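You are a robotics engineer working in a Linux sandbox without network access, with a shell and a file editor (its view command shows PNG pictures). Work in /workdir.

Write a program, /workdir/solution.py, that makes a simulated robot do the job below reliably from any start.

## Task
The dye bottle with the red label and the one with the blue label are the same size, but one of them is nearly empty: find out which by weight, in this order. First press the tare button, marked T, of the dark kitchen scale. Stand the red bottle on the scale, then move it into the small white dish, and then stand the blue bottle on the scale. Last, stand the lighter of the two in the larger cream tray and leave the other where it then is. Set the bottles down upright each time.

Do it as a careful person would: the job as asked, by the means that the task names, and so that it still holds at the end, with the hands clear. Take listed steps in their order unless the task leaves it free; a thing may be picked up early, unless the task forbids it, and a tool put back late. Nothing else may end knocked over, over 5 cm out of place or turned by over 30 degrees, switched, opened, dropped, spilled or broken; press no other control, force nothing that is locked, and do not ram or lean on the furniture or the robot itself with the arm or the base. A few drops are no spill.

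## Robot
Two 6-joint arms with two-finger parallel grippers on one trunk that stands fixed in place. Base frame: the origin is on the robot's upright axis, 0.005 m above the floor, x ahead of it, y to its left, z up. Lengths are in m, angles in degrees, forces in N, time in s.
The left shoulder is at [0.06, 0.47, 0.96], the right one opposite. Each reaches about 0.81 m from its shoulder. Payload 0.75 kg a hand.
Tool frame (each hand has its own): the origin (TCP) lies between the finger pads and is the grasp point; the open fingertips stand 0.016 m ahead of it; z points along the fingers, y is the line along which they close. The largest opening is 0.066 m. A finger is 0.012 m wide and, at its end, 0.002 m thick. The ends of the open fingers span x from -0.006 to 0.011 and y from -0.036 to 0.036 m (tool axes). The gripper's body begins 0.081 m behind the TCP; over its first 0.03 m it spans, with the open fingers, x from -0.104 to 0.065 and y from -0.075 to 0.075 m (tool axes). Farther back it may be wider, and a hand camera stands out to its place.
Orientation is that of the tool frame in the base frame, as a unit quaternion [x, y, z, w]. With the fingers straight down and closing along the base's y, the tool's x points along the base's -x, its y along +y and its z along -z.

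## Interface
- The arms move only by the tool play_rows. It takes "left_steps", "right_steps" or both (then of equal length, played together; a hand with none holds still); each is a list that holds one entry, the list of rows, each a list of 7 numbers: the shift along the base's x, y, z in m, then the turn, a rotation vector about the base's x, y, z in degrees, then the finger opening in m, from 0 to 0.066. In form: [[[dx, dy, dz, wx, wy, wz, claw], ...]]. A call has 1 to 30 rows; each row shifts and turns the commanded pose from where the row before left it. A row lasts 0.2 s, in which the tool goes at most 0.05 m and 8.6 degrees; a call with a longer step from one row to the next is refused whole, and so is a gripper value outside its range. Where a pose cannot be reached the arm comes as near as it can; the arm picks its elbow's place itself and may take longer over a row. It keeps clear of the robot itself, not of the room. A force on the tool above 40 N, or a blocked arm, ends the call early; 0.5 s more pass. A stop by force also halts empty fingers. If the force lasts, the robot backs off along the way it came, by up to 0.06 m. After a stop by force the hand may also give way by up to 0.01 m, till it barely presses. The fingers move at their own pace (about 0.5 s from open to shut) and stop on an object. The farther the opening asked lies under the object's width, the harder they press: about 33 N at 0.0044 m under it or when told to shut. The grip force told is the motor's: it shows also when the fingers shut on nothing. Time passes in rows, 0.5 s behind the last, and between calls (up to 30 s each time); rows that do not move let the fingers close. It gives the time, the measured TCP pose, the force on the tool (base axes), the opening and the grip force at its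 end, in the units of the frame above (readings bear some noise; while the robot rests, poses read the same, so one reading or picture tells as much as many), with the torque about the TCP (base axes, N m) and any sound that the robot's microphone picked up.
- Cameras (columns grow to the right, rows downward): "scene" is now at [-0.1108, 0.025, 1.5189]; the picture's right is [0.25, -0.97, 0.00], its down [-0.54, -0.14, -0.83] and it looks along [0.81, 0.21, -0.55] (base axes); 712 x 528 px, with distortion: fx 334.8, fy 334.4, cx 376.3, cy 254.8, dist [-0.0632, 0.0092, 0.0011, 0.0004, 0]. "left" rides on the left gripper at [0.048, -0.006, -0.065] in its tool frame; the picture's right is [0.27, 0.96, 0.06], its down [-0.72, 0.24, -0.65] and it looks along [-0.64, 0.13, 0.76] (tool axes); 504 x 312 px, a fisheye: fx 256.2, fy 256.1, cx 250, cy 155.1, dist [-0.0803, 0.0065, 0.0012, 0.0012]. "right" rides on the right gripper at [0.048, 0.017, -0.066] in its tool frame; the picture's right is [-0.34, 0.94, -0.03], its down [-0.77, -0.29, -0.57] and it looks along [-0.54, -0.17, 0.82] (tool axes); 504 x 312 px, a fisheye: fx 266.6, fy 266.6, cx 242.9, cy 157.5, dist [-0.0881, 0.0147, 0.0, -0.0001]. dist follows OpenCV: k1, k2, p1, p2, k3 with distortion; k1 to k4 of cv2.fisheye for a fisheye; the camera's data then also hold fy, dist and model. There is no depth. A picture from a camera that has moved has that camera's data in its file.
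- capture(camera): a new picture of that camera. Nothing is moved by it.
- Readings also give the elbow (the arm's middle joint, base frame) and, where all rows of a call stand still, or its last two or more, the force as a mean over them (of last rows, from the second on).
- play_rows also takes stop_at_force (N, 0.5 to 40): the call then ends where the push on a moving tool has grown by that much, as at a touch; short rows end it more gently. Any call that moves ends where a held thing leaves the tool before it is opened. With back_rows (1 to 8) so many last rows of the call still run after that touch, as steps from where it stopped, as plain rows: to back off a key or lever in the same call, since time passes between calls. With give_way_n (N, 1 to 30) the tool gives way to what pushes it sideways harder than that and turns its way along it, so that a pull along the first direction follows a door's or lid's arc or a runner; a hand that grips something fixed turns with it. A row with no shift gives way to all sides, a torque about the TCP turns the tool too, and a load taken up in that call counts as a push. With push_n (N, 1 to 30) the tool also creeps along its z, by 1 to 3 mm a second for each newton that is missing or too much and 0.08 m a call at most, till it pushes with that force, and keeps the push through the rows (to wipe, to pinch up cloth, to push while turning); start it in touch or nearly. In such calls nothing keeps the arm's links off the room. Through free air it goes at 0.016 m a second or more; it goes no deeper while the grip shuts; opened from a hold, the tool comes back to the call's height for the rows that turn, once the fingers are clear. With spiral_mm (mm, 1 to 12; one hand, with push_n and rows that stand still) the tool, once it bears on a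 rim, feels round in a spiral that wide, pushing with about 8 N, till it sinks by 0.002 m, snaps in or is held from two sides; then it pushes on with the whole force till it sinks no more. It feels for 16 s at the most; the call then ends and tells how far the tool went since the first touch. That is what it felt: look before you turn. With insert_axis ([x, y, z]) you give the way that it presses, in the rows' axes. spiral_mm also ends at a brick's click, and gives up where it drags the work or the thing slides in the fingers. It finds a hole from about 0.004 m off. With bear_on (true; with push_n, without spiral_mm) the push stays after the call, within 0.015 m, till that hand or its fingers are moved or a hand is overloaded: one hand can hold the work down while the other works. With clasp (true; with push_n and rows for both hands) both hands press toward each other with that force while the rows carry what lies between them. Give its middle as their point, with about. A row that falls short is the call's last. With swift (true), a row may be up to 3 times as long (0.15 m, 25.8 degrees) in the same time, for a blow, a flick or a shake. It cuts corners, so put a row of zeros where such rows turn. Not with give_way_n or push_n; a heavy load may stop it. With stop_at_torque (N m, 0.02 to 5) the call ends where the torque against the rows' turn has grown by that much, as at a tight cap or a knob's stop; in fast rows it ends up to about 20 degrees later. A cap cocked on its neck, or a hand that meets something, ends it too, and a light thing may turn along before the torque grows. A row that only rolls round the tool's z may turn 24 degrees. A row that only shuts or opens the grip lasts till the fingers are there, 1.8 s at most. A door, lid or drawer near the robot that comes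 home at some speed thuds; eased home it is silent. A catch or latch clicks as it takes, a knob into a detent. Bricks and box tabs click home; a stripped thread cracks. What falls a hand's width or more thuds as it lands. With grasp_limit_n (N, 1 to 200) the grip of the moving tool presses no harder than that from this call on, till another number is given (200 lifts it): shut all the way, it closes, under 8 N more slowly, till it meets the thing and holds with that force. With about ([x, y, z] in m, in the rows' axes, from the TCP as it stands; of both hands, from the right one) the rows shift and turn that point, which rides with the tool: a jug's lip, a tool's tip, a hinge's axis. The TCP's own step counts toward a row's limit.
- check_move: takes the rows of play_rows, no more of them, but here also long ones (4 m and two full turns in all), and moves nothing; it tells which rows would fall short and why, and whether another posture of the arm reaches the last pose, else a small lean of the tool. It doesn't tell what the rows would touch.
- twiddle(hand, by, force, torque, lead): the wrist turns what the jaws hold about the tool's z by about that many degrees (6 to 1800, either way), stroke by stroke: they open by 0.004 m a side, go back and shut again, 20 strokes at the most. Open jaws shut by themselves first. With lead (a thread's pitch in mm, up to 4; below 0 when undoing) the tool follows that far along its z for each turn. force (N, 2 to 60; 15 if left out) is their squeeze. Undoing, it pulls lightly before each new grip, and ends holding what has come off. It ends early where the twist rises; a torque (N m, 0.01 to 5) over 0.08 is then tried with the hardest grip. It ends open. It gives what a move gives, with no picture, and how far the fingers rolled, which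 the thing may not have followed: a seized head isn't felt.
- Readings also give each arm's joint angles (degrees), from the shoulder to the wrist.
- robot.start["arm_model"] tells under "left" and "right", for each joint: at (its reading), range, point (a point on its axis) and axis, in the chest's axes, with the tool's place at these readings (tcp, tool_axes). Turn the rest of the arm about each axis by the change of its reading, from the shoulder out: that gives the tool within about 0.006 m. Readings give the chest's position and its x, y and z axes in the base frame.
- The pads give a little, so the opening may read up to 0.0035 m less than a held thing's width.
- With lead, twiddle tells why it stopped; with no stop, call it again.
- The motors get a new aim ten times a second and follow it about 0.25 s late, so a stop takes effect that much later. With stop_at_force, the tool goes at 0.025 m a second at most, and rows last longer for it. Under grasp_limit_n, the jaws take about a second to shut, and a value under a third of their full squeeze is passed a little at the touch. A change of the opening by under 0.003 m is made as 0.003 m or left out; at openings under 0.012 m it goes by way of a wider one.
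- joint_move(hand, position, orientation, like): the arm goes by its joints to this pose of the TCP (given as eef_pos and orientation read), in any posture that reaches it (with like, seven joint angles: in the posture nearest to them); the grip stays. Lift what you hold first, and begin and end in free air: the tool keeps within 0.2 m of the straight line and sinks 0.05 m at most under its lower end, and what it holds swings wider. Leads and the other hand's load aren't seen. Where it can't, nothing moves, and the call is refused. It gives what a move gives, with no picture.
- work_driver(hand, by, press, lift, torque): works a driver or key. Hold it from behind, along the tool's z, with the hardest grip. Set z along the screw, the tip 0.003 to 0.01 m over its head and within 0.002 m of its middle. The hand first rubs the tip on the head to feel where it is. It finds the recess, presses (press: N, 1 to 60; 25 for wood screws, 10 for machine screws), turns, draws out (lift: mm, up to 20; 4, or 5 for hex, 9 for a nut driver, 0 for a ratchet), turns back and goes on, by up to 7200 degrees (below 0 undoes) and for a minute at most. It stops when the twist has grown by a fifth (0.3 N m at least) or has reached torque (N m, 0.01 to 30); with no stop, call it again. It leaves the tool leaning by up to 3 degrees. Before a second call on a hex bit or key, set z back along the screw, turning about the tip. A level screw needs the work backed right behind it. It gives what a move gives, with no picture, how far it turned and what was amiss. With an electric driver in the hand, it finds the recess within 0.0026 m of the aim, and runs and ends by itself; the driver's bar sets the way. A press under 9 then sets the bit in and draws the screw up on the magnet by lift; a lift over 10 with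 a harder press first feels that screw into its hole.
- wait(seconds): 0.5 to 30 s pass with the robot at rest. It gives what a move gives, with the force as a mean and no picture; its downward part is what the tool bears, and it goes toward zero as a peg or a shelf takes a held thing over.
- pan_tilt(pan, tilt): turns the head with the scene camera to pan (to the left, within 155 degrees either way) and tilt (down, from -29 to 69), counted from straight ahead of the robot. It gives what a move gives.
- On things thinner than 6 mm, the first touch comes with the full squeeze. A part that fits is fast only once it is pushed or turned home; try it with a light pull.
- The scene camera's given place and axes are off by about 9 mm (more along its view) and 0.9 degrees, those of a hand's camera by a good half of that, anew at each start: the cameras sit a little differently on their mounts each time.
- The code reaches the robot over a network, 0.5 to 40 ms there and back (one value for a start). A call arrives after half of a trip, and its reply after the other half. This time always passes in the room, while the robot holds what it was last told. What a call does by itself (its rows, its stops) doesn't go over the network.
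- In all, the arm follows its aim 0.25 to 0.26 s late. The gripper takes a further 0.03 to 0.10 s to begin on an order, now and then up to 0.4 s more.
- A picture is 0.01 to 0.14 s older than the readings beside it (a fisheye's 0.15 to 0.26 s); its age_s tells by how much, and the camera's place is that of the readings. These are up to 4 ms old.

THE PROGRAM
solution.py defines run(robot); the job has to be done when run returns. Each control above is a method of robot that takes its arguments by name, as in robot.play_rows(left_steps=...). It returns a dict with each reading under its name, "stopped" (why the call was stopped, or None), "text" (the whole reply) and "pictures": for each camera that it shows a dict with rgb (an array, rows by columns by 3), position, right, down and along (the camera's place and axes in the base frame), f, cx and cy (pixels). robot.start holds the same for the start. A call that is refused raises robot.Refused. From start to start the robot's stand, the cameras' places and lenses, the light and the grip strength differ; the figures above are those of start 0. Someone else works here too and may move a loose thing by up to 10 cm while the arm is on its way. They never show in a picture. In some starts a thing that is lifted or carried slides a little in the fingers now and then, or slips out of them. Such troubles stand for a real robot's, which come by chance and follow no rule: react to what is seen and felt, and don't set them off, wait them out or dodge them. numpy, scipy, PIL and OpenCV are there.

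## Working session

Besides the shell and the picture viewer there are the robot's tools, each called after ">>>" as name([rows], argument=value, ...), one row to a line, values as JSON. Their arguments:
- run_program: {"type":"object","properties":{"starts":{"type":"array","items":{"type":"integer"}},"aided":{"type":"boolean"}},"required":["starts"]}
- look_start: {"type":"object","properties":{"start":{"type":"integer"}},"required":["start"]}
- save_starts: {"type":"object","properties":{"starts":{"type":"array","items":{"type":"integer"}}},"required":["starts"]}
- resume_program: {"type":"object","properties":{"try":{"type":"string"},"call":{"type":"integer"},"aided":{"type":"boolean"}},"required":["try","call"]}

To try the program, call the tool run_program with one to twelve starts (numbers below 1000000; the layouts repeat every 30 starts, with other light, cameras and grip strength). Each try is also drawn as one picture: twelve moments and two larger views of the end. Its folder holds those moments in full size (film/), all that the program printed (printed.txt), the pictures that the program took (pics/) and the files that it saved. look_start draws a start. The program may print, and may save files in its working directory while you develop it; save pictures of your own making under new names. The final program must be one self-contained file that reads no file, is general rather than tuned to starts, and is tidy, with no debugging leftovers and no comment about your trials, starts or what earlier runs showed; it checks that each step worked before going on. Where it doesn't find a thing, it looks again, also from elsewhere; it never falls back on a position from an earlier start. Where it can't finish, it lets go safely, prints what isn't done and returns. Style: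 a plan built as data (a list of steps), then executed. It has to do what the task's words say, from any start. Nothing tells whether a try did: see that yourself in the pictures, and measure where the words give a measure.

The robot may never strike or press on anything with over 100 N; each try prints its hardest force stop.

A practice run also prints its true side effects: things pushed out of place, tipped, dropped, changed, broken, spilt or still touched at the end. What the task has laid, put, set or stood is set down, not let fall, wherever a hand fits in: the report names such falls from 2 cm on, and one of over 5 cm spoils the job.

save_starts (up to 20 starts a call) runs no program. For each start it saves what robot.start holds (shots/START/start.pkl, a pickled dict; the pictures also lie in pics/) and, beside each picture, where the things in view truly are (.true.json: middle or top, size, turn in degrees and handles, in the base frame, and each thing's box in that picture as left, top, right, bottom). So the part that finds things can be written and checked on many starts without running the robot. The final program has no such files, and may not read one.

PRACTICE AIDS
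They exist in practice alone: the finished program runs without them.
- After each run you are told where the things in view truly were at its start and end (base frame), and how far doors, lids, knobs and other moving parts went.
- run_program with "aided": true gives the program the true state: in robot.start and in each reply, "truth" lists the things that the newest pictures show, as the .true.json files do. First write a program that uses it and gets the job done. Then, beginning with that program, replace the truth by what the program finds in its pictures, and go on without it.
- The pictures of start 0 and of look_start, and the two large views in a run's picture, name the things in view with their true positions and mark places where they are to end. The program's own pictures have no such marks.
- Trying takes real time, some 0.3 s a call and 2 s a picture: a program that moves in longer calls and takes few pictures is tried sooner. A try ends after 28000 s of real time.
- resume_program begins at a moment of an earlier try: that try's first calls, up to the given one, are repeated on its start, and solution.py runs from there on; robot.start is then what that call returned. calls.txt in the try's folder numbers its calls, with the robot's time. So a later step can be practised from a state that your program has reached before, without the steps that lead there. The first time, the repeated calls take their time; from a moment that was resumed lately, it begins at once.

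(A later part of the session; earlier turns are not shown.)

```bash
cd /workdir && wc -l src/*.py && cat src/a_head.py src/b_arm.py
```

```text
   74 src/a_head.py
  127 src/b_arm.py
  424 src/c_vision.py
  296 src/d_world.py
   56 src/e_display.py
  281 src/f_plan.py
  427 src/g_job.py
 1685 total
"""Weigh the red and the blue dye bottle on the kitchen scale and put the lighter one in the tray.

Shape models of the things are fitted to the edges in the pictures. One filter holds the things'
places, the table's height and the errors of cameras and wrists, so each picture refines them all.
The job itself is the list PLAN at the end of this file.
"""
import contextlib
import itertools
from collections import namedtuple

import cv2
import numpy as np
from numpy.linalg import norm
from scipy.optimize import nnls
from scipy.spatial.transform import Rotation

UP = np.array([0.0, 0.0, 1.0])
LEVEL = np.array([1.0, 1.0, 0.0])
DEGREE = np.pi / 180
OPEN, FINGERTIP = 0.066, 0.016

# A bottle, along its axis from the middle of its cap.
CAP_RADIUS, CAP_HALF = 0.0184, 0.0074
BODY_RADIUS, SHOULDER, LABEL_TOP, LABEL_FOOT, FOOT = 0.028, -0.036, -0.0465, -0.1047, -0.121
LABEL_MIDDLE = (LABEL_TOP + LABEL_FOOT) / 2
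BOTTLES = ("red", "blue", "yellow")

# Flat things, from the middle of their footprint: half sizes, corner radii and the height that a bottle stands on.
FLAT_HEIGHT, WALL = 0.018, 0.003
HALF_SIZE = {"scale": (0.085, 0.11), "tray": (0.05, 0.065), "dish": (0.05, 0.04)}
CORNER = {"scale": 0.022, "tray": 0.012, "dish": 0.012}
FLOOR = {"scale": 0.018, "tray": 0.0035, "dish": 0.0035}
FLATS = tuple(HALF_SIZE)

# Parts of the scale; x runs along the display's text.
PAN = np.array([0.0, 0.018, FLAT_HEIGHT])
BUTTON = np.array([0.055, -0.086, 0.021])
DISPLAY = np.array([0.0, -0.086, 0.0183])
DISPLAY_HALF = (0.0304, 0.0125)


class Failed(Exception):
    """A step could not be done."""


def unit(v):
    return v / np.maximum(norm(v, axis=-1, keepdims=True), 1e-12)


def turn(rotvec):
    return cv2.Rodrigues(np.asarray(rotvec, float))[0]


def turn_vector(rot):
    return Rotation.from_matrix(rot).as_rotvec()


def heading(v):
    return np.arctan2(v[1], v[0])


def tilt_to(axis):
    """The rotation vector that leans the upright onto this axis."""
    return unit(np.cross(UP, axis)) * np.arccos(np.clip(axis[2], -1, 1))


def ring(radius, height, count=36):
    angle = np.arange(count) * 2 * np.pi / count
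    return np.stack([radius * np.cos(angle), radius * np.sin(angle), np.full(count, height)], 1)


def carry(frame, points):
    """Points of a frame (origin, axes) in base coordinates."""
    return points @ frame[1].T + frame[0]


# ---------------------------------------------------------------------------------------- the arms

SWING = 15

# The open gripper as balls in tool axes: x, y, z, radius.
FINGER_BALLS = np.array([(0, side * y, z, radius) for side in (1, -1) for y, z, radius in
                         ((0.037, 0.008, 0.008), (0.04, -0.008, 0.012), (0.046, -0.03, 0.018), (0.052, -0.058, 0.026))])
BODY_BALLS = np.array([(x, y, -0.096, 0.02) for x in (-0.018, 0.018) for y in (-0.062, -0.03, 0, 0.03, 0.062)]
                      + [(-0.082, y, z, 0.022) for y in (-0.008, 0.008) for z in (-0.1, -0.12)]
                      + [(-0.045, 0, -0.125, 0.022), (0, 0, -0.13, 0.036), (0, 0, -0.165, 0.036),
                         (0, 0, -0.2, 0.04), (0.052, 0, -0.074, 0.026)])


class Arm:
    """Kinematics and last readings of one arm.

    A posture is six angles: waist, upper arm from the upright, elbow bend, forearm roll, wrist bend
    and wrist roll. The hand works with its camera on top, where it overlooks the table.
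    """

    LOW = np.array([-150, -80, 19, -130, 14, -166]) * DEGREE
    HIGH = np.array([150, 75, 155, 130, 120, 166]) * DEGREE
    DEAD_BAND = np.array([0.28, 1.95, 0.87, 0.3, 0.3, 0.3]) * DEGREE
    SAG = np.array([0, 1.9, 0, 0, 0, 0]) * DEGREE  # for each metre that the wrist stands out

    def __init__(self, name, start):
        model = start["arm_model"][name]
        points = np.array(model["point"])
        self.name = name
        self.foot, self.shoulder = points[:2] + start["chest position"]
        self.inward = -np.sign(self.shoulder[1])
        self.upper, self.fore = norm(points[3] - points[1]), norm(points[5] - points[3])
        self.hand = norm(model["tcp"] - points[5])
        self.claw = OPEN
        self.read(start)
        self.resync()

    def read(self, reply):
        self.pos = np.array(reply[self.name + "_eef_pos"])
        self.rot = Rotation.from_quat(reply[self.name + "_orientation"]).as_matrix()
        self.width = reply[self.name + "_width"]
        self.force = np.array(reply[self.name + "_wrist_force"])
        self.q = self.joints(self.pos, self.rot)

    def resync(self):
        """Take the measured posture as the commanded one, as the robot does after a stop."""
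        self.aim = self.q.copy()
        self.slack = self.DEAD_BAND * [0.5, 0.15, 0.85, 0.5, 0.5, 0.5]

    def joints(self, pos, rot):
        wrist = pos - self.hand * rot[:, 2] - self.shoulder
        bend = np.arccos(np.clip((wrist @ wrist - self.upper**2 - self.fore**2) / (2 * self.upper * self.fore), -1, 1))
        lean = (np.arctan2(norm(wrist[:2]), wrist[2])
                - np.arctan2(self.fore * np.sin(bend), self.upper + self.fore * np.cos(bend)))
        m = (turn(UP * heading(wrist)) @ turn([0, lean + bend, 0])).T @ rot
        return np.array([heading(wrist), lean, bend, heading(m[:, 2]), np.arccos(np.clip(m[2, 2], -1, 1)),
                         np.arctan2(m[2, 1], -m[2, 0])])

    def chain(self, q):
        """Elbow, wrist and tool frame of a posture."""
        waist = turn(UP * q[0])
        fore = waist @ turn([0, q[1] + q[2], 0])
        rot = fore @ turn(UP * q[3]) @ turn([0, q[4], 0]) @ turn(UP * q[5])
        elbow = self.shoulder + waist @ [np.sin(q[1]), 0, np.cos(q[1])] * self.upper
        wrist = elbow + fore[:, 2] * self.fore
        return elbow, wrist, (wrist + rot[:, 2] * self.hand, rot)

    def pose(self, q):
        return self.chain(q)[2]

    def miss(self, q, point):
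        """How far a point of the tool is from where it would be at this posture."""
        return carry((self.pos, self.rot), point) - carry(self.pose(q), point)

    def allows(self, q):
        return bool(np.all((q >= self.LOW) & (q <= self.HIGH)))

    def spare_reach(self, point):
        return self.upper + self.fore + self.hand - 0.015 - norm((point - self.shoulder)[:2])

    def facing(self, pos, pitch, swing):
        """Tool axes with level fingers, pitched down and swung inward from the way out of the shoulder."""
        yaw = heading(pos - self.shoulder) + self.inward * swing * DEGREE
        return turn(UP * yaw) @ turn([0, (90 + pitch) * DEGREE, 0]) @ turn(UP * np.pi)

    def posture(self, pos, pitch, swing=SWING):
        return self.joints(pos, self.facing(pos, pitch, swing))

    def raised(self, q):
        """A posture high above the things, on the same bearing."""
        out = (self.pose(q)[0] - self.shoulder) * LEVEL
        return self.posture(self.shoulder + unit(out) * np.clip(norm(out), 0.3, 0.58) + UP * 0.21, 40)

    def parked(self):
        return self.posture(self.shoulder + [0.24, -self.inward * 0.15, 0.27], 55)

    def balls(self, q):
        """Middles and radii of balls that hold the arm, the fingers first."""
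        elbow, wrist, tool = self.chain(q)
        gripper = np.concatenate([FINGER_BALLS, BODY_BALLS])
        links = np.concatenate([np.linspace(wrist, elbow, 9), np.linspace(elbow, self.shoulder, 9)[1:-3]])
        return (np.concatenate([carry(tool, gripper[:, :3]), links]),
                np.r_[gripper[:, 3], np.full(len(links), 0.045)])

    def rows(self, path, step):
        """Rows from the measured posture through these; each joint's dead band is crossed as it reverses."""
        rows, here = [], self.q
        for goal in path:
            way = goal - here
            taken = np.where(way > 0.0012, self.slack, 0) - np.where(way < -0.0012, self.DEAD_BAND - self.slack, 0)
            self.slack = self.slack - taken
            count = int(np.ceil(max(norm(self.pose(goal)[0] - self.pose(here)[0]) / step,
                                    abs(way).max() / (4 * step), 1)))
            before, after = (norm((self.chain(q)[1] - self.shoulder)[:2]) for q in (here, goal))
            aims = [self.aim + taken + (way - self.SAG * (after - before)) * k / count for k in range(1, count + 1)]
            while aims:
                (pos, rot), (next_pos, next_rot) = self.pose(self.aim), self.pose(aims[0])
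                shift, spin = next_pos - pos, turn_vector(next_rot @ rot.T) / DEGREE
                if norm(shift) > 0.045 or norm(spin) > 8.4:
                    aims.insert(0, (self.aim + aims[0]) / 2)
                else:
                    rows.append([*shift.tolist(), *spin.tolist(), self.claw])
                    self.aim = aims.pop(0)
            here = goal
        return rows
```

```bash
cd /workdir && cat src/f_plan.py
```

```text
# ---------------------------------------------------------------------------------------- planning

Way = namedtuple("Way", "cost arm path")
NO_WAY = Way(np.inf, None, [])
SWINGS = (15, 30, 0, 45, -15, -30, -45)
CARRY_HEIGHT, HOVER_HEIGHT = 0.041, 0.031
RELAY_COST = 30

# Shapes of a carrying path: its cost, how far it bows sideways and how far above the carrying height it runs.
ARCS = ((0, 0, 0.01), (2, 0.05, 0.01), (2, -0.05, 0.01), (3, 0, 0), (4, 0.1, 0.01), (4, -0.1, 0.01),
        (5, 0.05, 0), (5, -0.05, 0), (9, 0, 0.12), (12, 0, -0.01))


def box_distance(excess):
    return norm(np.maximum(excess, 0), axis=-1) + np.minimum(excess.max(-1), 0)


def dense(path):
    """A path with further postures at least every five degrees."""
    legs = [np.linspace(a, b, 2 + int(abs(b - a).max() / (5 * DEGREE)))[1:] for a, b in zip(path, path[1:])]
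    return [path[0], *itertools.chain(*legs)]


def way_back(rot):
    """The direction in which open fingers leave a cap."""
    return unit(0.8 * UP - rot[:, 2])


class Planner:
    """Chooses arms, postures and paths that are in reach and keep clear of the things."""

    def __init__(self, world):
        self.world = world

    def gap(self, arm, q, bottle=None, grip=None):
        """The arm's least distance from anything. The fingers may touch the bottle, or carry it in this grip."""
        world = self.world
        middles, radii = arm.balls(q)
        tool, fingers = world.tool(arm, q), len(FINGER_BALLS)
        gripper = fingers + len(BODY_BALLS)
        middles[:gripper] = carry(tool, np.concatenate([FINGER_BALLS, BODY_BALLS])[:, :3])
        if grip:
            cap, axis = grip
            middles = np.r_[middles, carry(tool, np.linspace(cap - axis * 0.02, cap + axis * (FOOT + BODY_RADIUS), 5))]
            radii = np.r_[radii, np.full(5, BODY_RADIUS)]
        low = middles[:, 2] - world.belief.table
        gaps = []
        for name in world.found:
            origin, axes = world.frame(name)
            local = (middles - origin) @ axes
            if name in FLATS:
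                low = np.minimum(low, box_distance(abs(local) - [*HALF_SIZE[name], FLAT_HEIGHT]))
            elif name != bottle or not grip:
                radial, height = norm(local[:, :2], axis=1), local[:, 2]
                distance = np.min([box_distance(np.c_[radial - radius, height - top, FOOT - height])
                                   for radius, top in ((CAP_RADIUS, CAP_HALF), (BODY_RADIUS, SHOULDER / 1.5))], 0)
                gaps.append((distance - radii)[fingers * (name == bottle):].min())
        # The fingers' place is known best, so they may come nearer to the table than the rest.
        low -= radii
        return min([5 * (low[:fingers].min() + 0.005), low[fingers:].min(), *gaps])

    def cost(self, arm, path, bottle=None, grip=None):
        """Grows as the path nears things or the end of the reach; infinite where it can't be gone."""
        if not all(map(arm.allows, path)):
            return np.inf
        gap = min(self.gap(arm, q, bottle, grip) for q in dense(path))
        bend = min(q[2] for q in path) / DEGREE
        return np.inf if gap < 0.006 else max(0.028 - gap, 0)**2 * 2e4 + max(32 - bend, 0) / 8

    def route(self, arm, goal):
        """A path for the empty hand: the direct one if that is clear, else one high over the things."""
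        high, over = arm.raised(arm.q), arm.raised(goal)
        enough = min(0.04, self.gap(arm, arm.q) - 0.002, self.gap(arm, goal) - 0.002)
        return max(([goal], [over, goal], [high, over, goal]),
                   key=lambda path: min(enough, *(self.gap(arm, q) for q in dense([arm.q, *path]))))

    def change_cost(self, arm):
        return 1.0 * (norm(arm.q - arm.parked()) < 0.2) + 0.5 * (arm.name not in self.world.calibrated)

    def press(self):
        """Postures over the tare button: for a first look, for a second, and with the fingertips on it."""
        world, ways = self.world, []
        button = carry(world.frame("scale"), BUTTON)
        for arm, pitch, swing in itertools.product(world.arms, (70, 80, 60, 50, 90), SWINGS):
            rot = arm.facing(button, pitch, swing)
            path = [world.joints(arm, button - rot[:, 2] * FINGERTIP + way_back(rot) * distance, rot)
                    for distance in (0.095, 0.03, 0)]
            cost = abs(pitch - 72) / 10 + abs(swing - SWING) / 15 + self.change_cost(arm) + norm(button - arm.shoulder)
            ways.append(Way(cost + self.cost(arm, path), arm, path))
        return min(ways, key=lambda way: way.cost)

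    def grasps(self, name):
        """Ways onto a bottle's cap, clear or not: postures for a first look, for a second, and for the grip.
        The hand comes slantwise from beyond the cap, and from above if the bottle lies."""
        world = self.world
        cap, axis, upright = world.point_on(name, -0.002), world.axis(name), world.axis(name)[2] > 0.7
        for arm, slant, swing in itertools.product(world.arms, range(10, 66, 5), SWINGS):
            side = unit((arm.shoulder - cap) * LEVEL) if upright else UP
            across = turn(axis * arm.inward * swing * DEGREE * (1 if upright else 0.5)) @ unit(np.cross(axis, side))
            along = turn(-across * slant * DEGREE) @ np.cross(axis, across)
            rot = np.transpose([np.cross(across, along), across, along])
            path = [world.joints(arm, cap + way_back(rot) * distance, rot) for distance in (0.075, 0.032, 0)]
            cost = abs(slant - 35) / 10 + abs(swing - SWING * upright) / 15 + self.change_cost(arm)
            yield Way(cost + min(norm(turn_vector(world.tool(arm)[1] @ rot.T)) * 8, 0.8), arm, path)

    def holding(self, arm, grip, foot, swing, lean=0.0):
        """The tool's pose that holds a bottle over this point, upright to within lean."""
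        cap, axis = grip
        rot = arm.facing(foot, np.arcsin(-axis[2]) / DEGREE, swing)
        tilt = tilt_to(rot @ axis)
        rot = turn(rot[:, 1] * lean) @ turn(-tilt) @ rot
        return foot - rot @ (cap + axis * FOOT), rot

    def lift(self, arm, q, name, grip):
        """From the grip up to carrying height; a bottle that lay is turned upright in the air."""
        world = self.world
        pos, rot = world.tool(arm, q)
        if (rot @ grip[1])[2] > 0.8:
            rise = CARRY_HEIGHT - FOOT + world.belief.table - carry((pos, rot), grip[0])[2]
            return Way(0, arm, [world.joints(arm, pos + UP * max(rise, 0.02), rot)])
        ways = []
        for (rise, height), swing in itertools.product(((0.06, 0.08), (0.11, 0.1), (0.17, 0.17)), SWINGS):
            foot = pos * LEVEL + UP * (world.belief.table + height)
            path = [world.joints(arm, pos + UP * rise / 2, rot), world.joints(arm, pos + UP * rise, rot),
                    world.joints(arm, *self.holding(arm, grip, foot, swing))]
            ways.append(Way(self.cost(arm, path, name, grip) + 20 * rise + abs(swing - SWING) / 15, arm, path))
        return min(ways, key=lambda way: way.cost)

    def over_table(self, point, margin=0.0):
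        """Whether a point lies between things that stand on the table, and so surely over it."""
        places = np.array([self.world.place(name) for name in self.world.found] + self.world.trodden)[:, :2]
        hull = cv2.convexHull(np.float32(places * 1000))
        return cv2.pointPolygonTest(hull, (1000 * point[0], 1000 * point[1]), True) > -1000 * margin

    def spots_on(self, target, best=None):
        """Points of a flat thing to stand a bottle on, each with its cost. The best is given in its axes."""
        step, count = {"scale": (0.015, 2), "tray": (0.01, 2), "dish": (0.009, 1)}[target]
        middle = PAN if target == "scale" else UP * FLOOR[target]
        room = np.subtract(HALF_SIZE[target], BODY_RADIUS + 0.011)
        shifts = [np.array([*k, 0]) * step for k in itertools.product(range(-count, count + 1), repeat=2)]
        aside = 0 if best is None else best - middle
        return [(norm(shift - aside) * 2 / step, carry(self.world.frame(target), middle + shift))
                for shift in shifts if np.all(abs(shift[:2]) < room)]

    def free_spots(self, name):
        """Points of the bare table with room for a bottle, each with its cost."""
        world = self.world
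        spots = []
        for shift in itertools.product(np.arange(-0.4, 0.4, 0.015), repeat=2):
            point = world.place("scale") + [*shift, 0]
            if self.over_table(point, 0.01):
                room = min(box_distance(abs((point - world.place(flat)) @ world.frame(flat)[1])[:2] - HALF_SIZE[flat])
                           for flat in world.found.intersection(FLATS)) - BODY_RADIUS
                if room > 0.012:
                    spots.append((max(0.03 - room, 0) * 200 + 15 * norm((point - world.place(name))[:2]), point))
        return spots

    def spots_around(self, point):
        """Points to hold a bottle over so that it no longer hides what is below this one."""
        spots = point * LEVEL + ring(0.07, self.world.belief.table + FLAT_HEIGHT, 8)
        return [(5 * (not self.over_table(spot, 0.02)), spot) for spot in spots]

    def put(self, arm, q, name, grip, spots, limit=np.inf):
        """The best way to carry a held bottle to just above one of these spots."""
        world, best = self.world, NO_WAY._replace(cost=limit)
        start, start_rot = world.tool(arm, q)
        options = [(cost + abs(swing - SWING) / 15 + lean, spot, swing, lean)
                   for (cost, spot), swing, lean in itertools.product(spots, SWINGS, (0, 4))]
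        for cost, spot, swing, lean in sorted(options, key=lambda option: option[0]):
            if cost >= best.cost:
                break
            down, rot = self.holding(arm, grip, spot, swing, lean * DEGREE)
            hover = down + UP * (world.belief.table + HOVER_HEIGHT - spot[2])
            ends = [world.joints(arm, pos, rot) for pos in (hover, down, down + way_back(rot) * 0.075)]
            cost += self.cost(arm, ends, name)
            span = norm((hover - start) * LEVEL)
            side, spin = unit(np.cross(UP, hover - start)), turn_vector(rot @ start_rot.T)
            end = hover + UP * (CARRY_HEIGHT - HOVER_HEIGHT)
            for extra, bulge, rise in ARCS:
                if cost + extra >= best.cost:
                    break
                if bulge and not self.over_table((start + end) / 2 + side * bulge, 0.02):
                    continue
                path = []
                for k in np.linspace(0.008 / span, 1, 3 + int(span / 0.03)) if span > 0.025 else ():
                    pos = start + (end - start) * k + side * bulge * np.sin(np.pi * k)
                    pos[2] = max(pos[2], end[2] + rise * (k < 1 or rise > 0.1))
                    path.append(world.joints(arm, pos, turn(spin * k) @ start_rot))
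                path.append(ends[0])
                twist = abs(np.diff([q, *path], axis=0)).max() / DEGREE
                total = cost + extra + max(twist - 30, 0) / 10 + self.cost(arm, path[:-1] or ends[:1], name, grip) / 2
                if total < best.cost:
                    best = Way(total, arm, path)
        return best if best.arm else NO_WAY

    def pick(self, name, spots, limit=np.inf):
        """The best grasp from which the bottle can be lifted and stood on one of these spots."""
        best = NO_WAY._replace(cost=limit)
        for cost, arm, path in sorted(self.grasps(name), key=lambda way: way.cost):
            reachable = [spot for spot in spots if arm.spare_reach(spot[1]) > 0 and cost + spot[0] + 1 < best.cost]
            cost += self.cost(arm, path, name) if reachable else np.inf
            if cost < best.cost:
                grip = self.world.grip(name, self.world.tool(arm, path[-1]))
                lift = self.lift(arm, path[-1], name, grip)
                cost += lift.cost
            if cost < best.cost:
                cost += self.put(arm, lift.path[-1], name, grip, reachable, best.cost - cost).cost
            if cost < best.cost:
                best = Way(cost, arm, path)
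        return best if best.arm else NO_WAY

    def foresee(self, name, spots, onward):
        """The least cost of standing a bottle on a spot and of what then follows, and that spot."""
        best, tried = (np.inf, None), []
        for cost, spot in sorted(spots, key=lambda spot: spot[0]):
            if len(tried) < 25 and cost + 4 < best[0] and all(norm(spot - other) > 0.02 for other in tried):
                tried.append(spot)
                cost = self.pick(name, [(cost, spot)], best[0]).cost
                if cost < best[0]:
                    with self.world.supposing(name, spot):
                        cost += onward(best[0] - cost)
                if cost < best[0]:
                    best = cost, spot
        return best

    def journey(self, name, target, limit=np.inf):
        """The cost of taking a bottle to a target, and a spot to change grips at if it takes two."""
        def direct(limit):
            return self.pick(name, self.spots_on(target), limit).cost

        if (cost := direct(limit)) < np.inf or limit <= RELAY_COST:
            return cost, None
        world, spots = self.world, self.free_spots(name)
        for x, y in itertools.product(np.linspace(-0.05, 0.05, 5), np.linspace(-0.025, 0.075, 5)):
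            spots.append((2, carry(world.frame("scale"), np.array([x, y, FLAT_HEIGHT]))))
        arms = [max(world.arms, key=lambda arm: arm.spare_reach(world.place(end))) for end in (name, target)]
        stops = []
        for cost, spot in spots:
            spare = min(arm.spare_reach(spot) for arm in arms)
            room = min((norm((spot - world.place(other))[:2]) for other in world.bottles() - {name}), default=1)
            if spare > 0.01 and room > 2.4 * BODY_RADIUS:
                stops.append((RELAY_COST + cost + 50 * (max(0.08 - spare, 0) + max(0.1 - room, 0)), spot))
        return self.foresee(name, stops, direct)

    def leaving_room(self, name, target):
        """The point of a flat thing, in its axes, at which a bottle lets another get from the dish to the tray."""
        world = self.world
        waiting = [other for other in world.bottles() - {name} if world.under(world.place(other)) == "dish"]
        for most in (RELAY_COST, np.inf) if waiting and target == "scale" and "tray" in world.found else ():
            _, spot = self.foresee(name, self.spots_on(target),
                                   lambda limit: self.journey(waiting[0], "tray", min(limit, most))[0])
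            if spot is not None:
                return (spot - world.place(target)) @ world.frame(target)[1]
        return None

    def vantages(self, point, height):
        """Ways to postures from which a hand's camera looks at a point over its fingers, the best first."""
        world, ways = self.world, []
        for arm, pitch, swing in itertools.product(world.arms, (50, 35, 20), (15, -20)):
            rot = arm.facing(point, pitch, swing)
            back = (height + 0.075) / np.tan((pitch + 27) * DEGREE) - 0.02
            q = world.joints(arm, point + UP * height - unit(rot[:, 2] * LEVEL) * back, rot)
            ways.append(Way(self.cost(arm, [q]) + self.change_cost(arm) + (50 - pitch) / 20 + (swing < 0), arm, [q]))
        return sorted((way for way in ways if way.cost < 4), key=lambda way: way.cost)

    def backdrops(self, arm, view):
        """Postures in which the hand's camera has the bright table behind both fingers, the best first."""
        world, ways = self.world, []
        bright = cv2.blur(np.float32(view.clear & view.coloured["table"]), (21, 21))
        for shift, pitch, swing in itertools.product([0, *ring(0.1, 0, 6), *ring(0.2, 0, 10)], (5, 25), (20, -20, -45)):
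            pos = world.place("scale") + shift + UP * (0.29 - 0.002 * pitch)
            q = arm.posture(pos, pitch, swing)
            eye = carry(arm.pose(q), BODY_BALLS[-1, :3])
            rays = carry(arm.pose(q), finger_edges(OPEN)[:, :3]) - eye
            ground = eye + rays * (world.belief.table - eye[2]) / rays[:, 2:]
            dark = 1 - sample(bright, view.project(ground)).mean()
            ways.append(Way(self.cost(arm, [q]) + 10 * dark + 0.3 * norm(q - arm.q) + 2 * (not self.over_table(
                ground.mean(0), 0.15)), arm, [q]))
        return sorted((way for way in ways if way.cost < np.inf), key=lambda way: way.cost)
```

```bash
cd /workdir && cat src/g_job.py
```

```text
# --------------------------------------------------------------------------------------- the robot

class Body:
    """Moves the arms and takes the pictures."""

    def __init__(self, robot):
        self.robot = robot
        self.arms = {name: Arm(name, robot.start) for name in ("left", "right")}
        self.world = World(list(self.arms.values()))
        self.planner = Planner(self.world)
        self.views = {}
        self.fresh = set()
        self.heard = ""
        for name, arm in self.arms.items():
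            if name in robot.start["pictures"]:
                self.world.see_fingers(View(name, robot.start["pictures"][name], arm))

    def follow(self, arm, path, step=0.03, rest=0):
        """Go through these postures, at most one step a row, then stand still for some rows."""
        rows = arm.rows(path, step) + [[0.0] * 6 + [arm.claw]] * rest
        self.fresh = set()
        for first in range(0, len(rows), 30):
            try:
                reply = self.robot.play_rows(**{arm.name + "_steps": [rows[first:first + 30]]})
            except self.robot.Refused as refusal:
                arm.resync()
                raise Failed(f"a move was refused: {refusal}") from refusal
            for each in self.arms.values():
                each.read(reply)
            self.heard += str(reply.get("heard", ""))
            short = "out of reach" in reply["text"]
            debug("   go", arm.name, len(rows), (arm.pos - arm.pose(path[-1])[0]) * 1000 if len(path) else "", arm.force, arm.width, reply["stopped"] or "", "SHORT" * short, reply.get("heard", ""))  #DEV
            if reply["stopped"] or short:
                arm.resync()
            if self.world.held and arm.claw == 0 and arm.width < 1.3 * CAP_RADIUS:
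                self.let_fall(arm)
                raise Failed("the bottle slipped out of the fingers")
            if reply["stopped"]:
                raise Failed(f"the {arm.name} arm was stopped: {reply['stopped']}")
            if short:
                break

    def bring(self, arm, path):
        """Carry a bottle along a path in short legs, each of which makes up for the drift of the one before."""
        for first in range(0, len(path), 3):
            self.follow(arm, path[first:first + 3], 0.022, rest=int(first + 3 >= len(path)))

    def let_fall(self, arm):
        """Note that the hand no longer carries its bottle."""
        for name in list(self.world.held):
            self.world.ride(name, arm)
            del self.world.held[name]

    def settle(self, arm, q, lever=(0, 0, 0), weights=1):
        """Correct the soft arm until this point of the tool is where the posture has it."""
        for _ in range(5):
            miss = norm(arm.miss(q, np.array(lever)) * weights)
            if miss < 0.002:
                return
            self.follow(arm, [q], 0.015)
        if miss > 0.008:
            raise Failed(f"the {arm.name} arm doesn't get where it should")

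    def travel(self, arm, q):
        """Take the empty hand to a posture, with the other arm out of the way."""
        self.park(*(other for other in self.arms.values() if other is not arm))
        self.follow(arm, self.planner.route(arm, q), rest=1)

    def park(self, *arms):
        for arm in arms:
            if norm(arm.q - arm.parked()) > 0.2:
                self.follow(arm, self.planner.route(arm, arm.parked()))

    def withdraw(self, arm):
        """Open the fingers and take them up and back."""
        arm.claw = OPEN
        self.let_fall(arm)
        self.follow(arm, [], rest=3)
        self.follow(arm, [arm.joints(arm.pos + way_back(arm.rot) * distance, arm.rot) for distance in (0.035, 0.075)],
                    0.02, rest=1)

    def look(self, camera, *wanted):
        """Take a picture and give the things that it shows. Bottles are always sought."""
        picture = self.robot.capture(camera=camera)["pictures"][camera]
        self.views[camera] = View(camera, picture, self.arms.get(camera))
        seen = self.world.observe(self.views[camera], {*wanted, *BOTTLES})
        report(self, camera, seen, wanted)  #DEV
        self.fresh |= seen
        return seen

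    def turn_head(self, pan, tilt):
        self.robot.pan_tilt(pan=float(pan), tilt=float(np.clip(tilt, 0, 65)))
        self.world.belief.loosen(("scene", "mount"), World.HEAD / 3)

    def viewpoints(self, name):
        """Bring one camera after another to where it may see a thing, and give its name."""
        world = self.world
        yield "scene"
        self.park(*self.arms.values())
        yield "scene"
        if "scale" in world.found:
            place = world.place(name) if name in world.found else world.middle()
            sight = place - self.views["scene"].pos
            self.turn_head(heading(sight) / DEGREE, np.arcsin(-unit(sight)[2]) / DEGREE)
            yield "scene"
            for height in (0.22, 0.3):
                for way in self.planner.vantages(place * LEVEL + UP * world.belief.table, height)[:3]:
                    self.travel(way.arm, way.path[0])
                    yield way.arm.name
            self.park(*self.arms.values())
        for pan, tilt in ((-40, 40), (40, 40), (0, 25), (0, 45)):
            self.turn_head(pan, tilt)
            yield "scene"

    def find(self, *names):
        """Look, also from elsewhere, until each of these things has been seen anew."""
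        missing = set(names) - self.fresh
        for name in names:
            cameras = self.viewpoints(name)
            while name in missing:
                camera = next(cameras, None)
                if camera is None:
                    raise Failed(f"can't find the {name}" + " bottle" * (name in BOTTLES))
                missing -= self.look(camera, *FLATS)

    def calibrate(self, arm):
        """Let a hand's camera see its own fingertips, once."""
        if arm.name not in self.world.calibrated:
            for way in self.planner.backdrops(arm, self.views["scene"])[:16:2]:
                self.travel(arm, way.path[0])
                self.look(arm.name, *FLATS)
                if arm.name in self.world.calibrated:
                    return
            raise Failed(f"the {arm.name} camera doesn't see its fingers")

    def inspect(self, name):
        """Have a close look at a thing with a hand's camera."""
        for way in self.planner.vantages(self.world.place(name) * LEVEL + UP * self.world.belief.table, 0.22)[:4]:
            self.calibrate(way.arm)
            self.travel(way.arm, way.path[0])
            if name in self.look(way.arm.name, *FLATS):
                return

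    def approach(self, name, plan):
        """Come up to a thing in stages, looking at each one and planning anew. Gives the way to finish."""
        way, stage = plan(), 0
        if way.cost == np.inf:
            self.inspect(name)
            way = plan()
        for _ in range(10):
            if way.cost == np.inf:
                raise Failed(f"there is no clear way to the {name}" + " bottle" * (name in BOTTLES))
            arm = way.arm
            debug("  way", name, arm.name, round(way.cost, 1), way.path[-1] / DEGREE, "pitch", np.arcsin(-arm.pose(way.path[-1])[1][2, 2]) // DEGREE)  #DEV
            if arm.name not in self.world.calibrated:
                self.calibrate(arm)
                way = plan()
                continue
            if stage:
                self.follow(arm, [way.path[1]], 0.02, rest=1)
            else:
                self.travel(arm, way.path[0])
            seen = name in self.look(arm.name, name)
            if not seen:
                self.find(name)
            way = plan()
            there = way.arm is arm and norm(arm.pose(way.path[stage])[0] - arm.pos) < (0.012 if stage else 0.025)
            there = there and abs(way.path[stage] - arm.q).max() < 20 * DEGREE
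            if there and stage:
                return way
            if there and not seen:
                raise Failed(f"the {arm.name} camera doesn't show the {name}" + " bottle" * (name in BOTTLES))
            stage = int(there)
        raise Failed(f"the hand doesn't come to rest at the {name}" + " bottle" * (name in BOTTLES))


# ----------------------------------------------------------------------------------------- the job

class Job(Body):
    """The steps of the job. Each checks its own outcome and raises Failed if that is amiss."""

    def __init__(self, robot):
        super().__init__(robot)
        self.grams = {}
        self.homes = {}

    def survey(self):
        self.park(*self.arms.values())
        self.find("scale", "red", "blue", "tray")

    def stand_up(self):
        """Stand a bottle that lies, or that bears on the scale, on the bare table."""
        world = self.world

        def amiss(name):
            return not world.upright(name) or world.bears_on_scale(name)

        for name in ("red", "blue"):
            self.find(name)
            if amiss(name):
                self.move(name, lambda: self.planner.free_spots(name))
                if amiss(name):
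                    raise Failed(f"the {name} bottle doesn't stand on the table")

    def tare(self):
        self.find("scale")
        _, arm, path = self.approach("scale", self.planner.press)
        touch, rot = arm.pose(path[-1])
        arm.claw = 0
        self.follow(arm, [], rest=3)
        self.settle(arm, arm.joints(touch + UP * 0.008, rot))
        self.heard, blocked = "", 0
        while blocked < 0.012 and arm.pos[2] > touch[2] - 0.01:
            clicked, height = "click" in self.heard, arm.pos[2] - 0.003
            self.follow(arm, [arm.joints(np.r_[touch[:2], height - 0.002 * clicked], rot)], 0.01)
            blocked = max(blocked + arm.pos[2] - height, 0)
            debug("   press", (arm.pos - touch) * 1000, round(blocked * 1000))  #DEV
            if clicked:
                break
        self.follow(arm, [path[1]], 0.02)
        arm.claw = OPEN
        self.follow(arm, [path[0]], 0.02, rest=2)
        if "click" not in self.heard or abs(self.display()) > 1:
            raise Failed("the tare button didn't take")

    def display(self):
        """Read the scale with a hand's camera, until two pictures agree."""
        world, readings = self.world, []

        def cameras():
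            yield from [arm.name for arm in self.arms.values() if norm(arm.pos - world.place("scale")) < 0.3]
            for height in (0.15, 0.11, 0.19):
                self.find("scale")
                for way in self.planner.vantages(carry(world.frame("scale"), DISPLAY), height)[:2]:
                    self.travel(way.arm, way.path[0])
                    yield way.arm.name

        for camera in cameras():
            for _ in range(3):
                if "scale" not in self.look(camera, "scale"):
                    break
                world.mask(self.views[camera], "scale")
                grams = read_display(self.views[camera], world.frame("scale"))
                if grams is None:
                    break
                if readings and abs(grams - readings[-1]) <= 1:
                    return grams
                readings.append(grams)
                self.robot.wait(seconds=0.5)
        raise Failed("can't read the scale")

    def weigh(self, name):
        self.stand(name, "scale")
        if any(self.world.bears_on_scale(other) for other in self.world.bottles() - {name}):
            raise Failed("another bottle is on the scale")
        self.grams[name] = self.display()
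        if self.grams[name] < 5:
            raise Failed(f"the scale doesn't show the {name} bottle's weight")
        print(f"The {name} bottle weighs {self.grams[name]} g.")

    def stand(self, name, target):
        """Stand a bottle on a flat thing, with a stop on the way if one grip can't take it there."""
        world, planner = self.world, self.planner
        for _ in range(4):
            self.find(name, target)
            if self.homes.get(name) == target and world.stands_in(name, target):
                return
            if not world.upright(name):
                self.inspect(name)
            _, stop = planner.journey(name, target)
            if stop is None:
                best = planner.leaving_room(name, target)
                self.move(name, lambda: planner.spots_on(target, best), target)
                self.homes[name] = target
            else:
                self.move(name, lambda: [(0, stop)] + [(3, spot) for spot in stop + ring(0.008, 0, 6)])
        raise Failed(f"the {name} bottle doesn't stay on the {target}")

    def stand_lighter(self, target):
        self.stand(min(self.grams, key=self.grams.get), target)

    def move(self, name, spots, *targets):
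        """Take a bottle by its cap, stand it on one of the spots, which go with the targets, and look at it."""
        arm = self.pick(name, spots)
        self.put(arm, name, spots, *targets)
        if not {name, *targets} <= self.look("scene", *FLATS):
            self.look(arm.name, *targets)
        self.find(name)

    def pick(self, name, spots):
        world = self.world
        _, arm, path = self.approach(name, lambda: self.planner.pick(name, spots()))
        self.settle(arm, path[-1])
        grip = world.grip(name, world.tool(arm))
        arm.claw = 0
        self.follow(arm, [], rest=4)
        report(self, "shut", {name}, ())  #DEV
        if abs(arm.width - 2 * CAP_RADIUS) > 0.009:
            raise Failed(f"the fingers missed the {name} bottle's cap")
        if world.upright(name):
            world.trodden.append(world.point_on(name, FOOT))
        self.homes.pop(name, None)
        world.held[name] = grip[0] * [1, 0, 1], grip[1]
        self.follow(arm, self.planner.lift(arm, arm.q, name, world.held[name]).path, 0.015, rest=1)
        return arm

    def put(self, arm, name, spots, *targets):
        """Carry the held bottle until it is seen right over a spot, set it down and let go."""
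        world, planner = self.world, self.planner
        seen, asides = set(), 2
        for number in range(14):
            world.ride(name, arm)
            shown = self.look(arm.name, *targets) | self.look("scene", *FLATS)
            seen |= shown
            if name in shown:
                world.held[name] = world.grip(name, world.tool(arm))
            cap, axis = grip = world.held[name]
            way = planner.put(arm, arm.q, name, grip, spots())
            if way.cost == np.inf:
                raise Failed(f"there is no clear way to set the {name} bottle down")
            hover, foot = way.path[-1], cap + axis * FOOT
            miss = max(norm(arm.miss(hover, point) * LEVEL) for point in (cap, foot))
            debug("  put", name, targets, "seen" if seen.issuperset(targets) else "UNSEEN", round(way.cost, 1), "miss", round(miss * 1000), cap * 1000, axis / DEGREE)  #DEV
            if miss < 0.02 and asides and not seen.issuperset(targets):
                asides -= 1
                self.step_aside(arm, name, asides)
                continue
            self.bring(arm, way.path)
            self.settle(arm, hover, foot, (0.7, 0.7, 0.4))
            if miss > 0.09:
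                seen = set()
            elif miss < 0.007:
                if self.lower(arm, hover, foot):
                    self.withdraw(arm)
                    return
                for target in targets:
                    world.belief.loosen(target, World.FLAT / 3)
                self.step_aside(arm, name, number)
        raise Failed(f"the {name} bottle doesn't come to rest over its place")

    def step_aside(self, arm, name, choice):
        """Carry the held bottle a little way off, so that the cameras see what was below it."""
        spots = self.planner.spots_around(self.world.point_on(name, FOOT))[choice % 2::2]
        self.bring(arm, self.planner.put(arm, arm.q, name, self.world.held[name], spots).path)

    def lower(self, arm, hover, foot):
        """Go down in small steps until the bottle's foot bears. If that is too high up, go back and say so."""
        world = self.world
        pos, rot = arm.pose(hover)
        floor = world.belief.table + FLOOR.get(world.under(carry(world.tool(arm), foot)), 0)
        lags = []
        for _ in range(20):
            goal = arm.pos[2] - 0.004
            self.follow(arm, [arm.joints(np.r_[pos[:2], goal], rot)], 0.008)
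            lags.append(arm.pos[2] - goal)
            height = carry(world.tool(arm), foot)[2] - floor
            debug("   lower", round(height * 1000, 1), round(lags[-1] * 1000, 1))  #DEV
            if height < -0.006 or height < 0.009 and sum(lags[-3:]) > 0.004 + 0.6 * height:
                return True
            if sum(lags[-4:]) > 0.013 and (height < 0.019 or len(lags) > 6):
                break
        self.follow(arm, [hover], 0.015, rest=1)
        return False

    def finish(self):
        """Clear the hands and see that both bottles still stand where they belong."""
        self.park(*self.arms.values())
        lighter = min(self.grams, key=self.grams.get)
        for name, target in {"red": "dish", "blue": "scale", lighter: "tray"}.items():
            self.stand(name, target)
        self.park(*self.arms.values())

    def recover(self):
        """After a mishap: set down what is held, take the hands out of the way and look at everything anew."""
        for arm in self.arms.values():
            for name in list(self.world.held) if arm.claw == 0 else []:
                cap, axis = self.world.held[name]
                with contextlib.suppress(Failed):
                    self.put(arm, name, lambda: self.planner.free_spots(name)
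                             + [(0, spot) for spot in self.world.trodden[-1:]])
                with contextlib.suppress(Failed):
                    if self.world.held:
                        self.lower(arm, arm.q, cap + axis * FOOT)
            with contextlib.suppress(Failed):
                if arm.claw == 0 or self.planner.gap(arm, arm.q) < 0.03:
                    self.withdraw(arm)
        with contextlib.suppress(Failed):
            self.park(*self.arms.values())
        self.world.forget()
        self.fresh = set()
        with contextlib.suppress(Failed):
            self.survey()
        with contextlib.suppress(Failed):
            self.park(*self.arms.values())


PLAN = [
    ("find the things", Job.survey),
    ("have both bottles upright and the scale empty", Job.stand_up),
    ("press the tare button", Job.tare),
    ("stand the red bottle on the scale and read its weight", Job.weigh, "red"),
    ("move the red bottle into the dish", Job.stand, "red", "dish"),
    ("stand the blue bottle on the scale and read its weight", Job.weigh, "blue"),
    ("stand the lighter bottle in the tray", Job.stand_lighter, "tray"),
    ("clear the hands and check the outcome", Job.finish),
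]
ATTEMPTS = 5


def run(robot):
    job = Job(robot)
    for number, (title, action, *arguments) in enumerate(PLAN):
        debug("STEP", title)  #DEV
        for _ in range(ATTEMPTS):
            try:
                action(job, *arguments)
                break
            except Failed as trouble:
                print(f"Trouble with '{title}': {trouble}.")
                debug("TROUBLE", trouble)  #DEV
                job.recover()
        else:
            print("Not done: " + "; ".join(step[0] for step in PLAN[number:]) + ".")
            return
    print("Done.")
```

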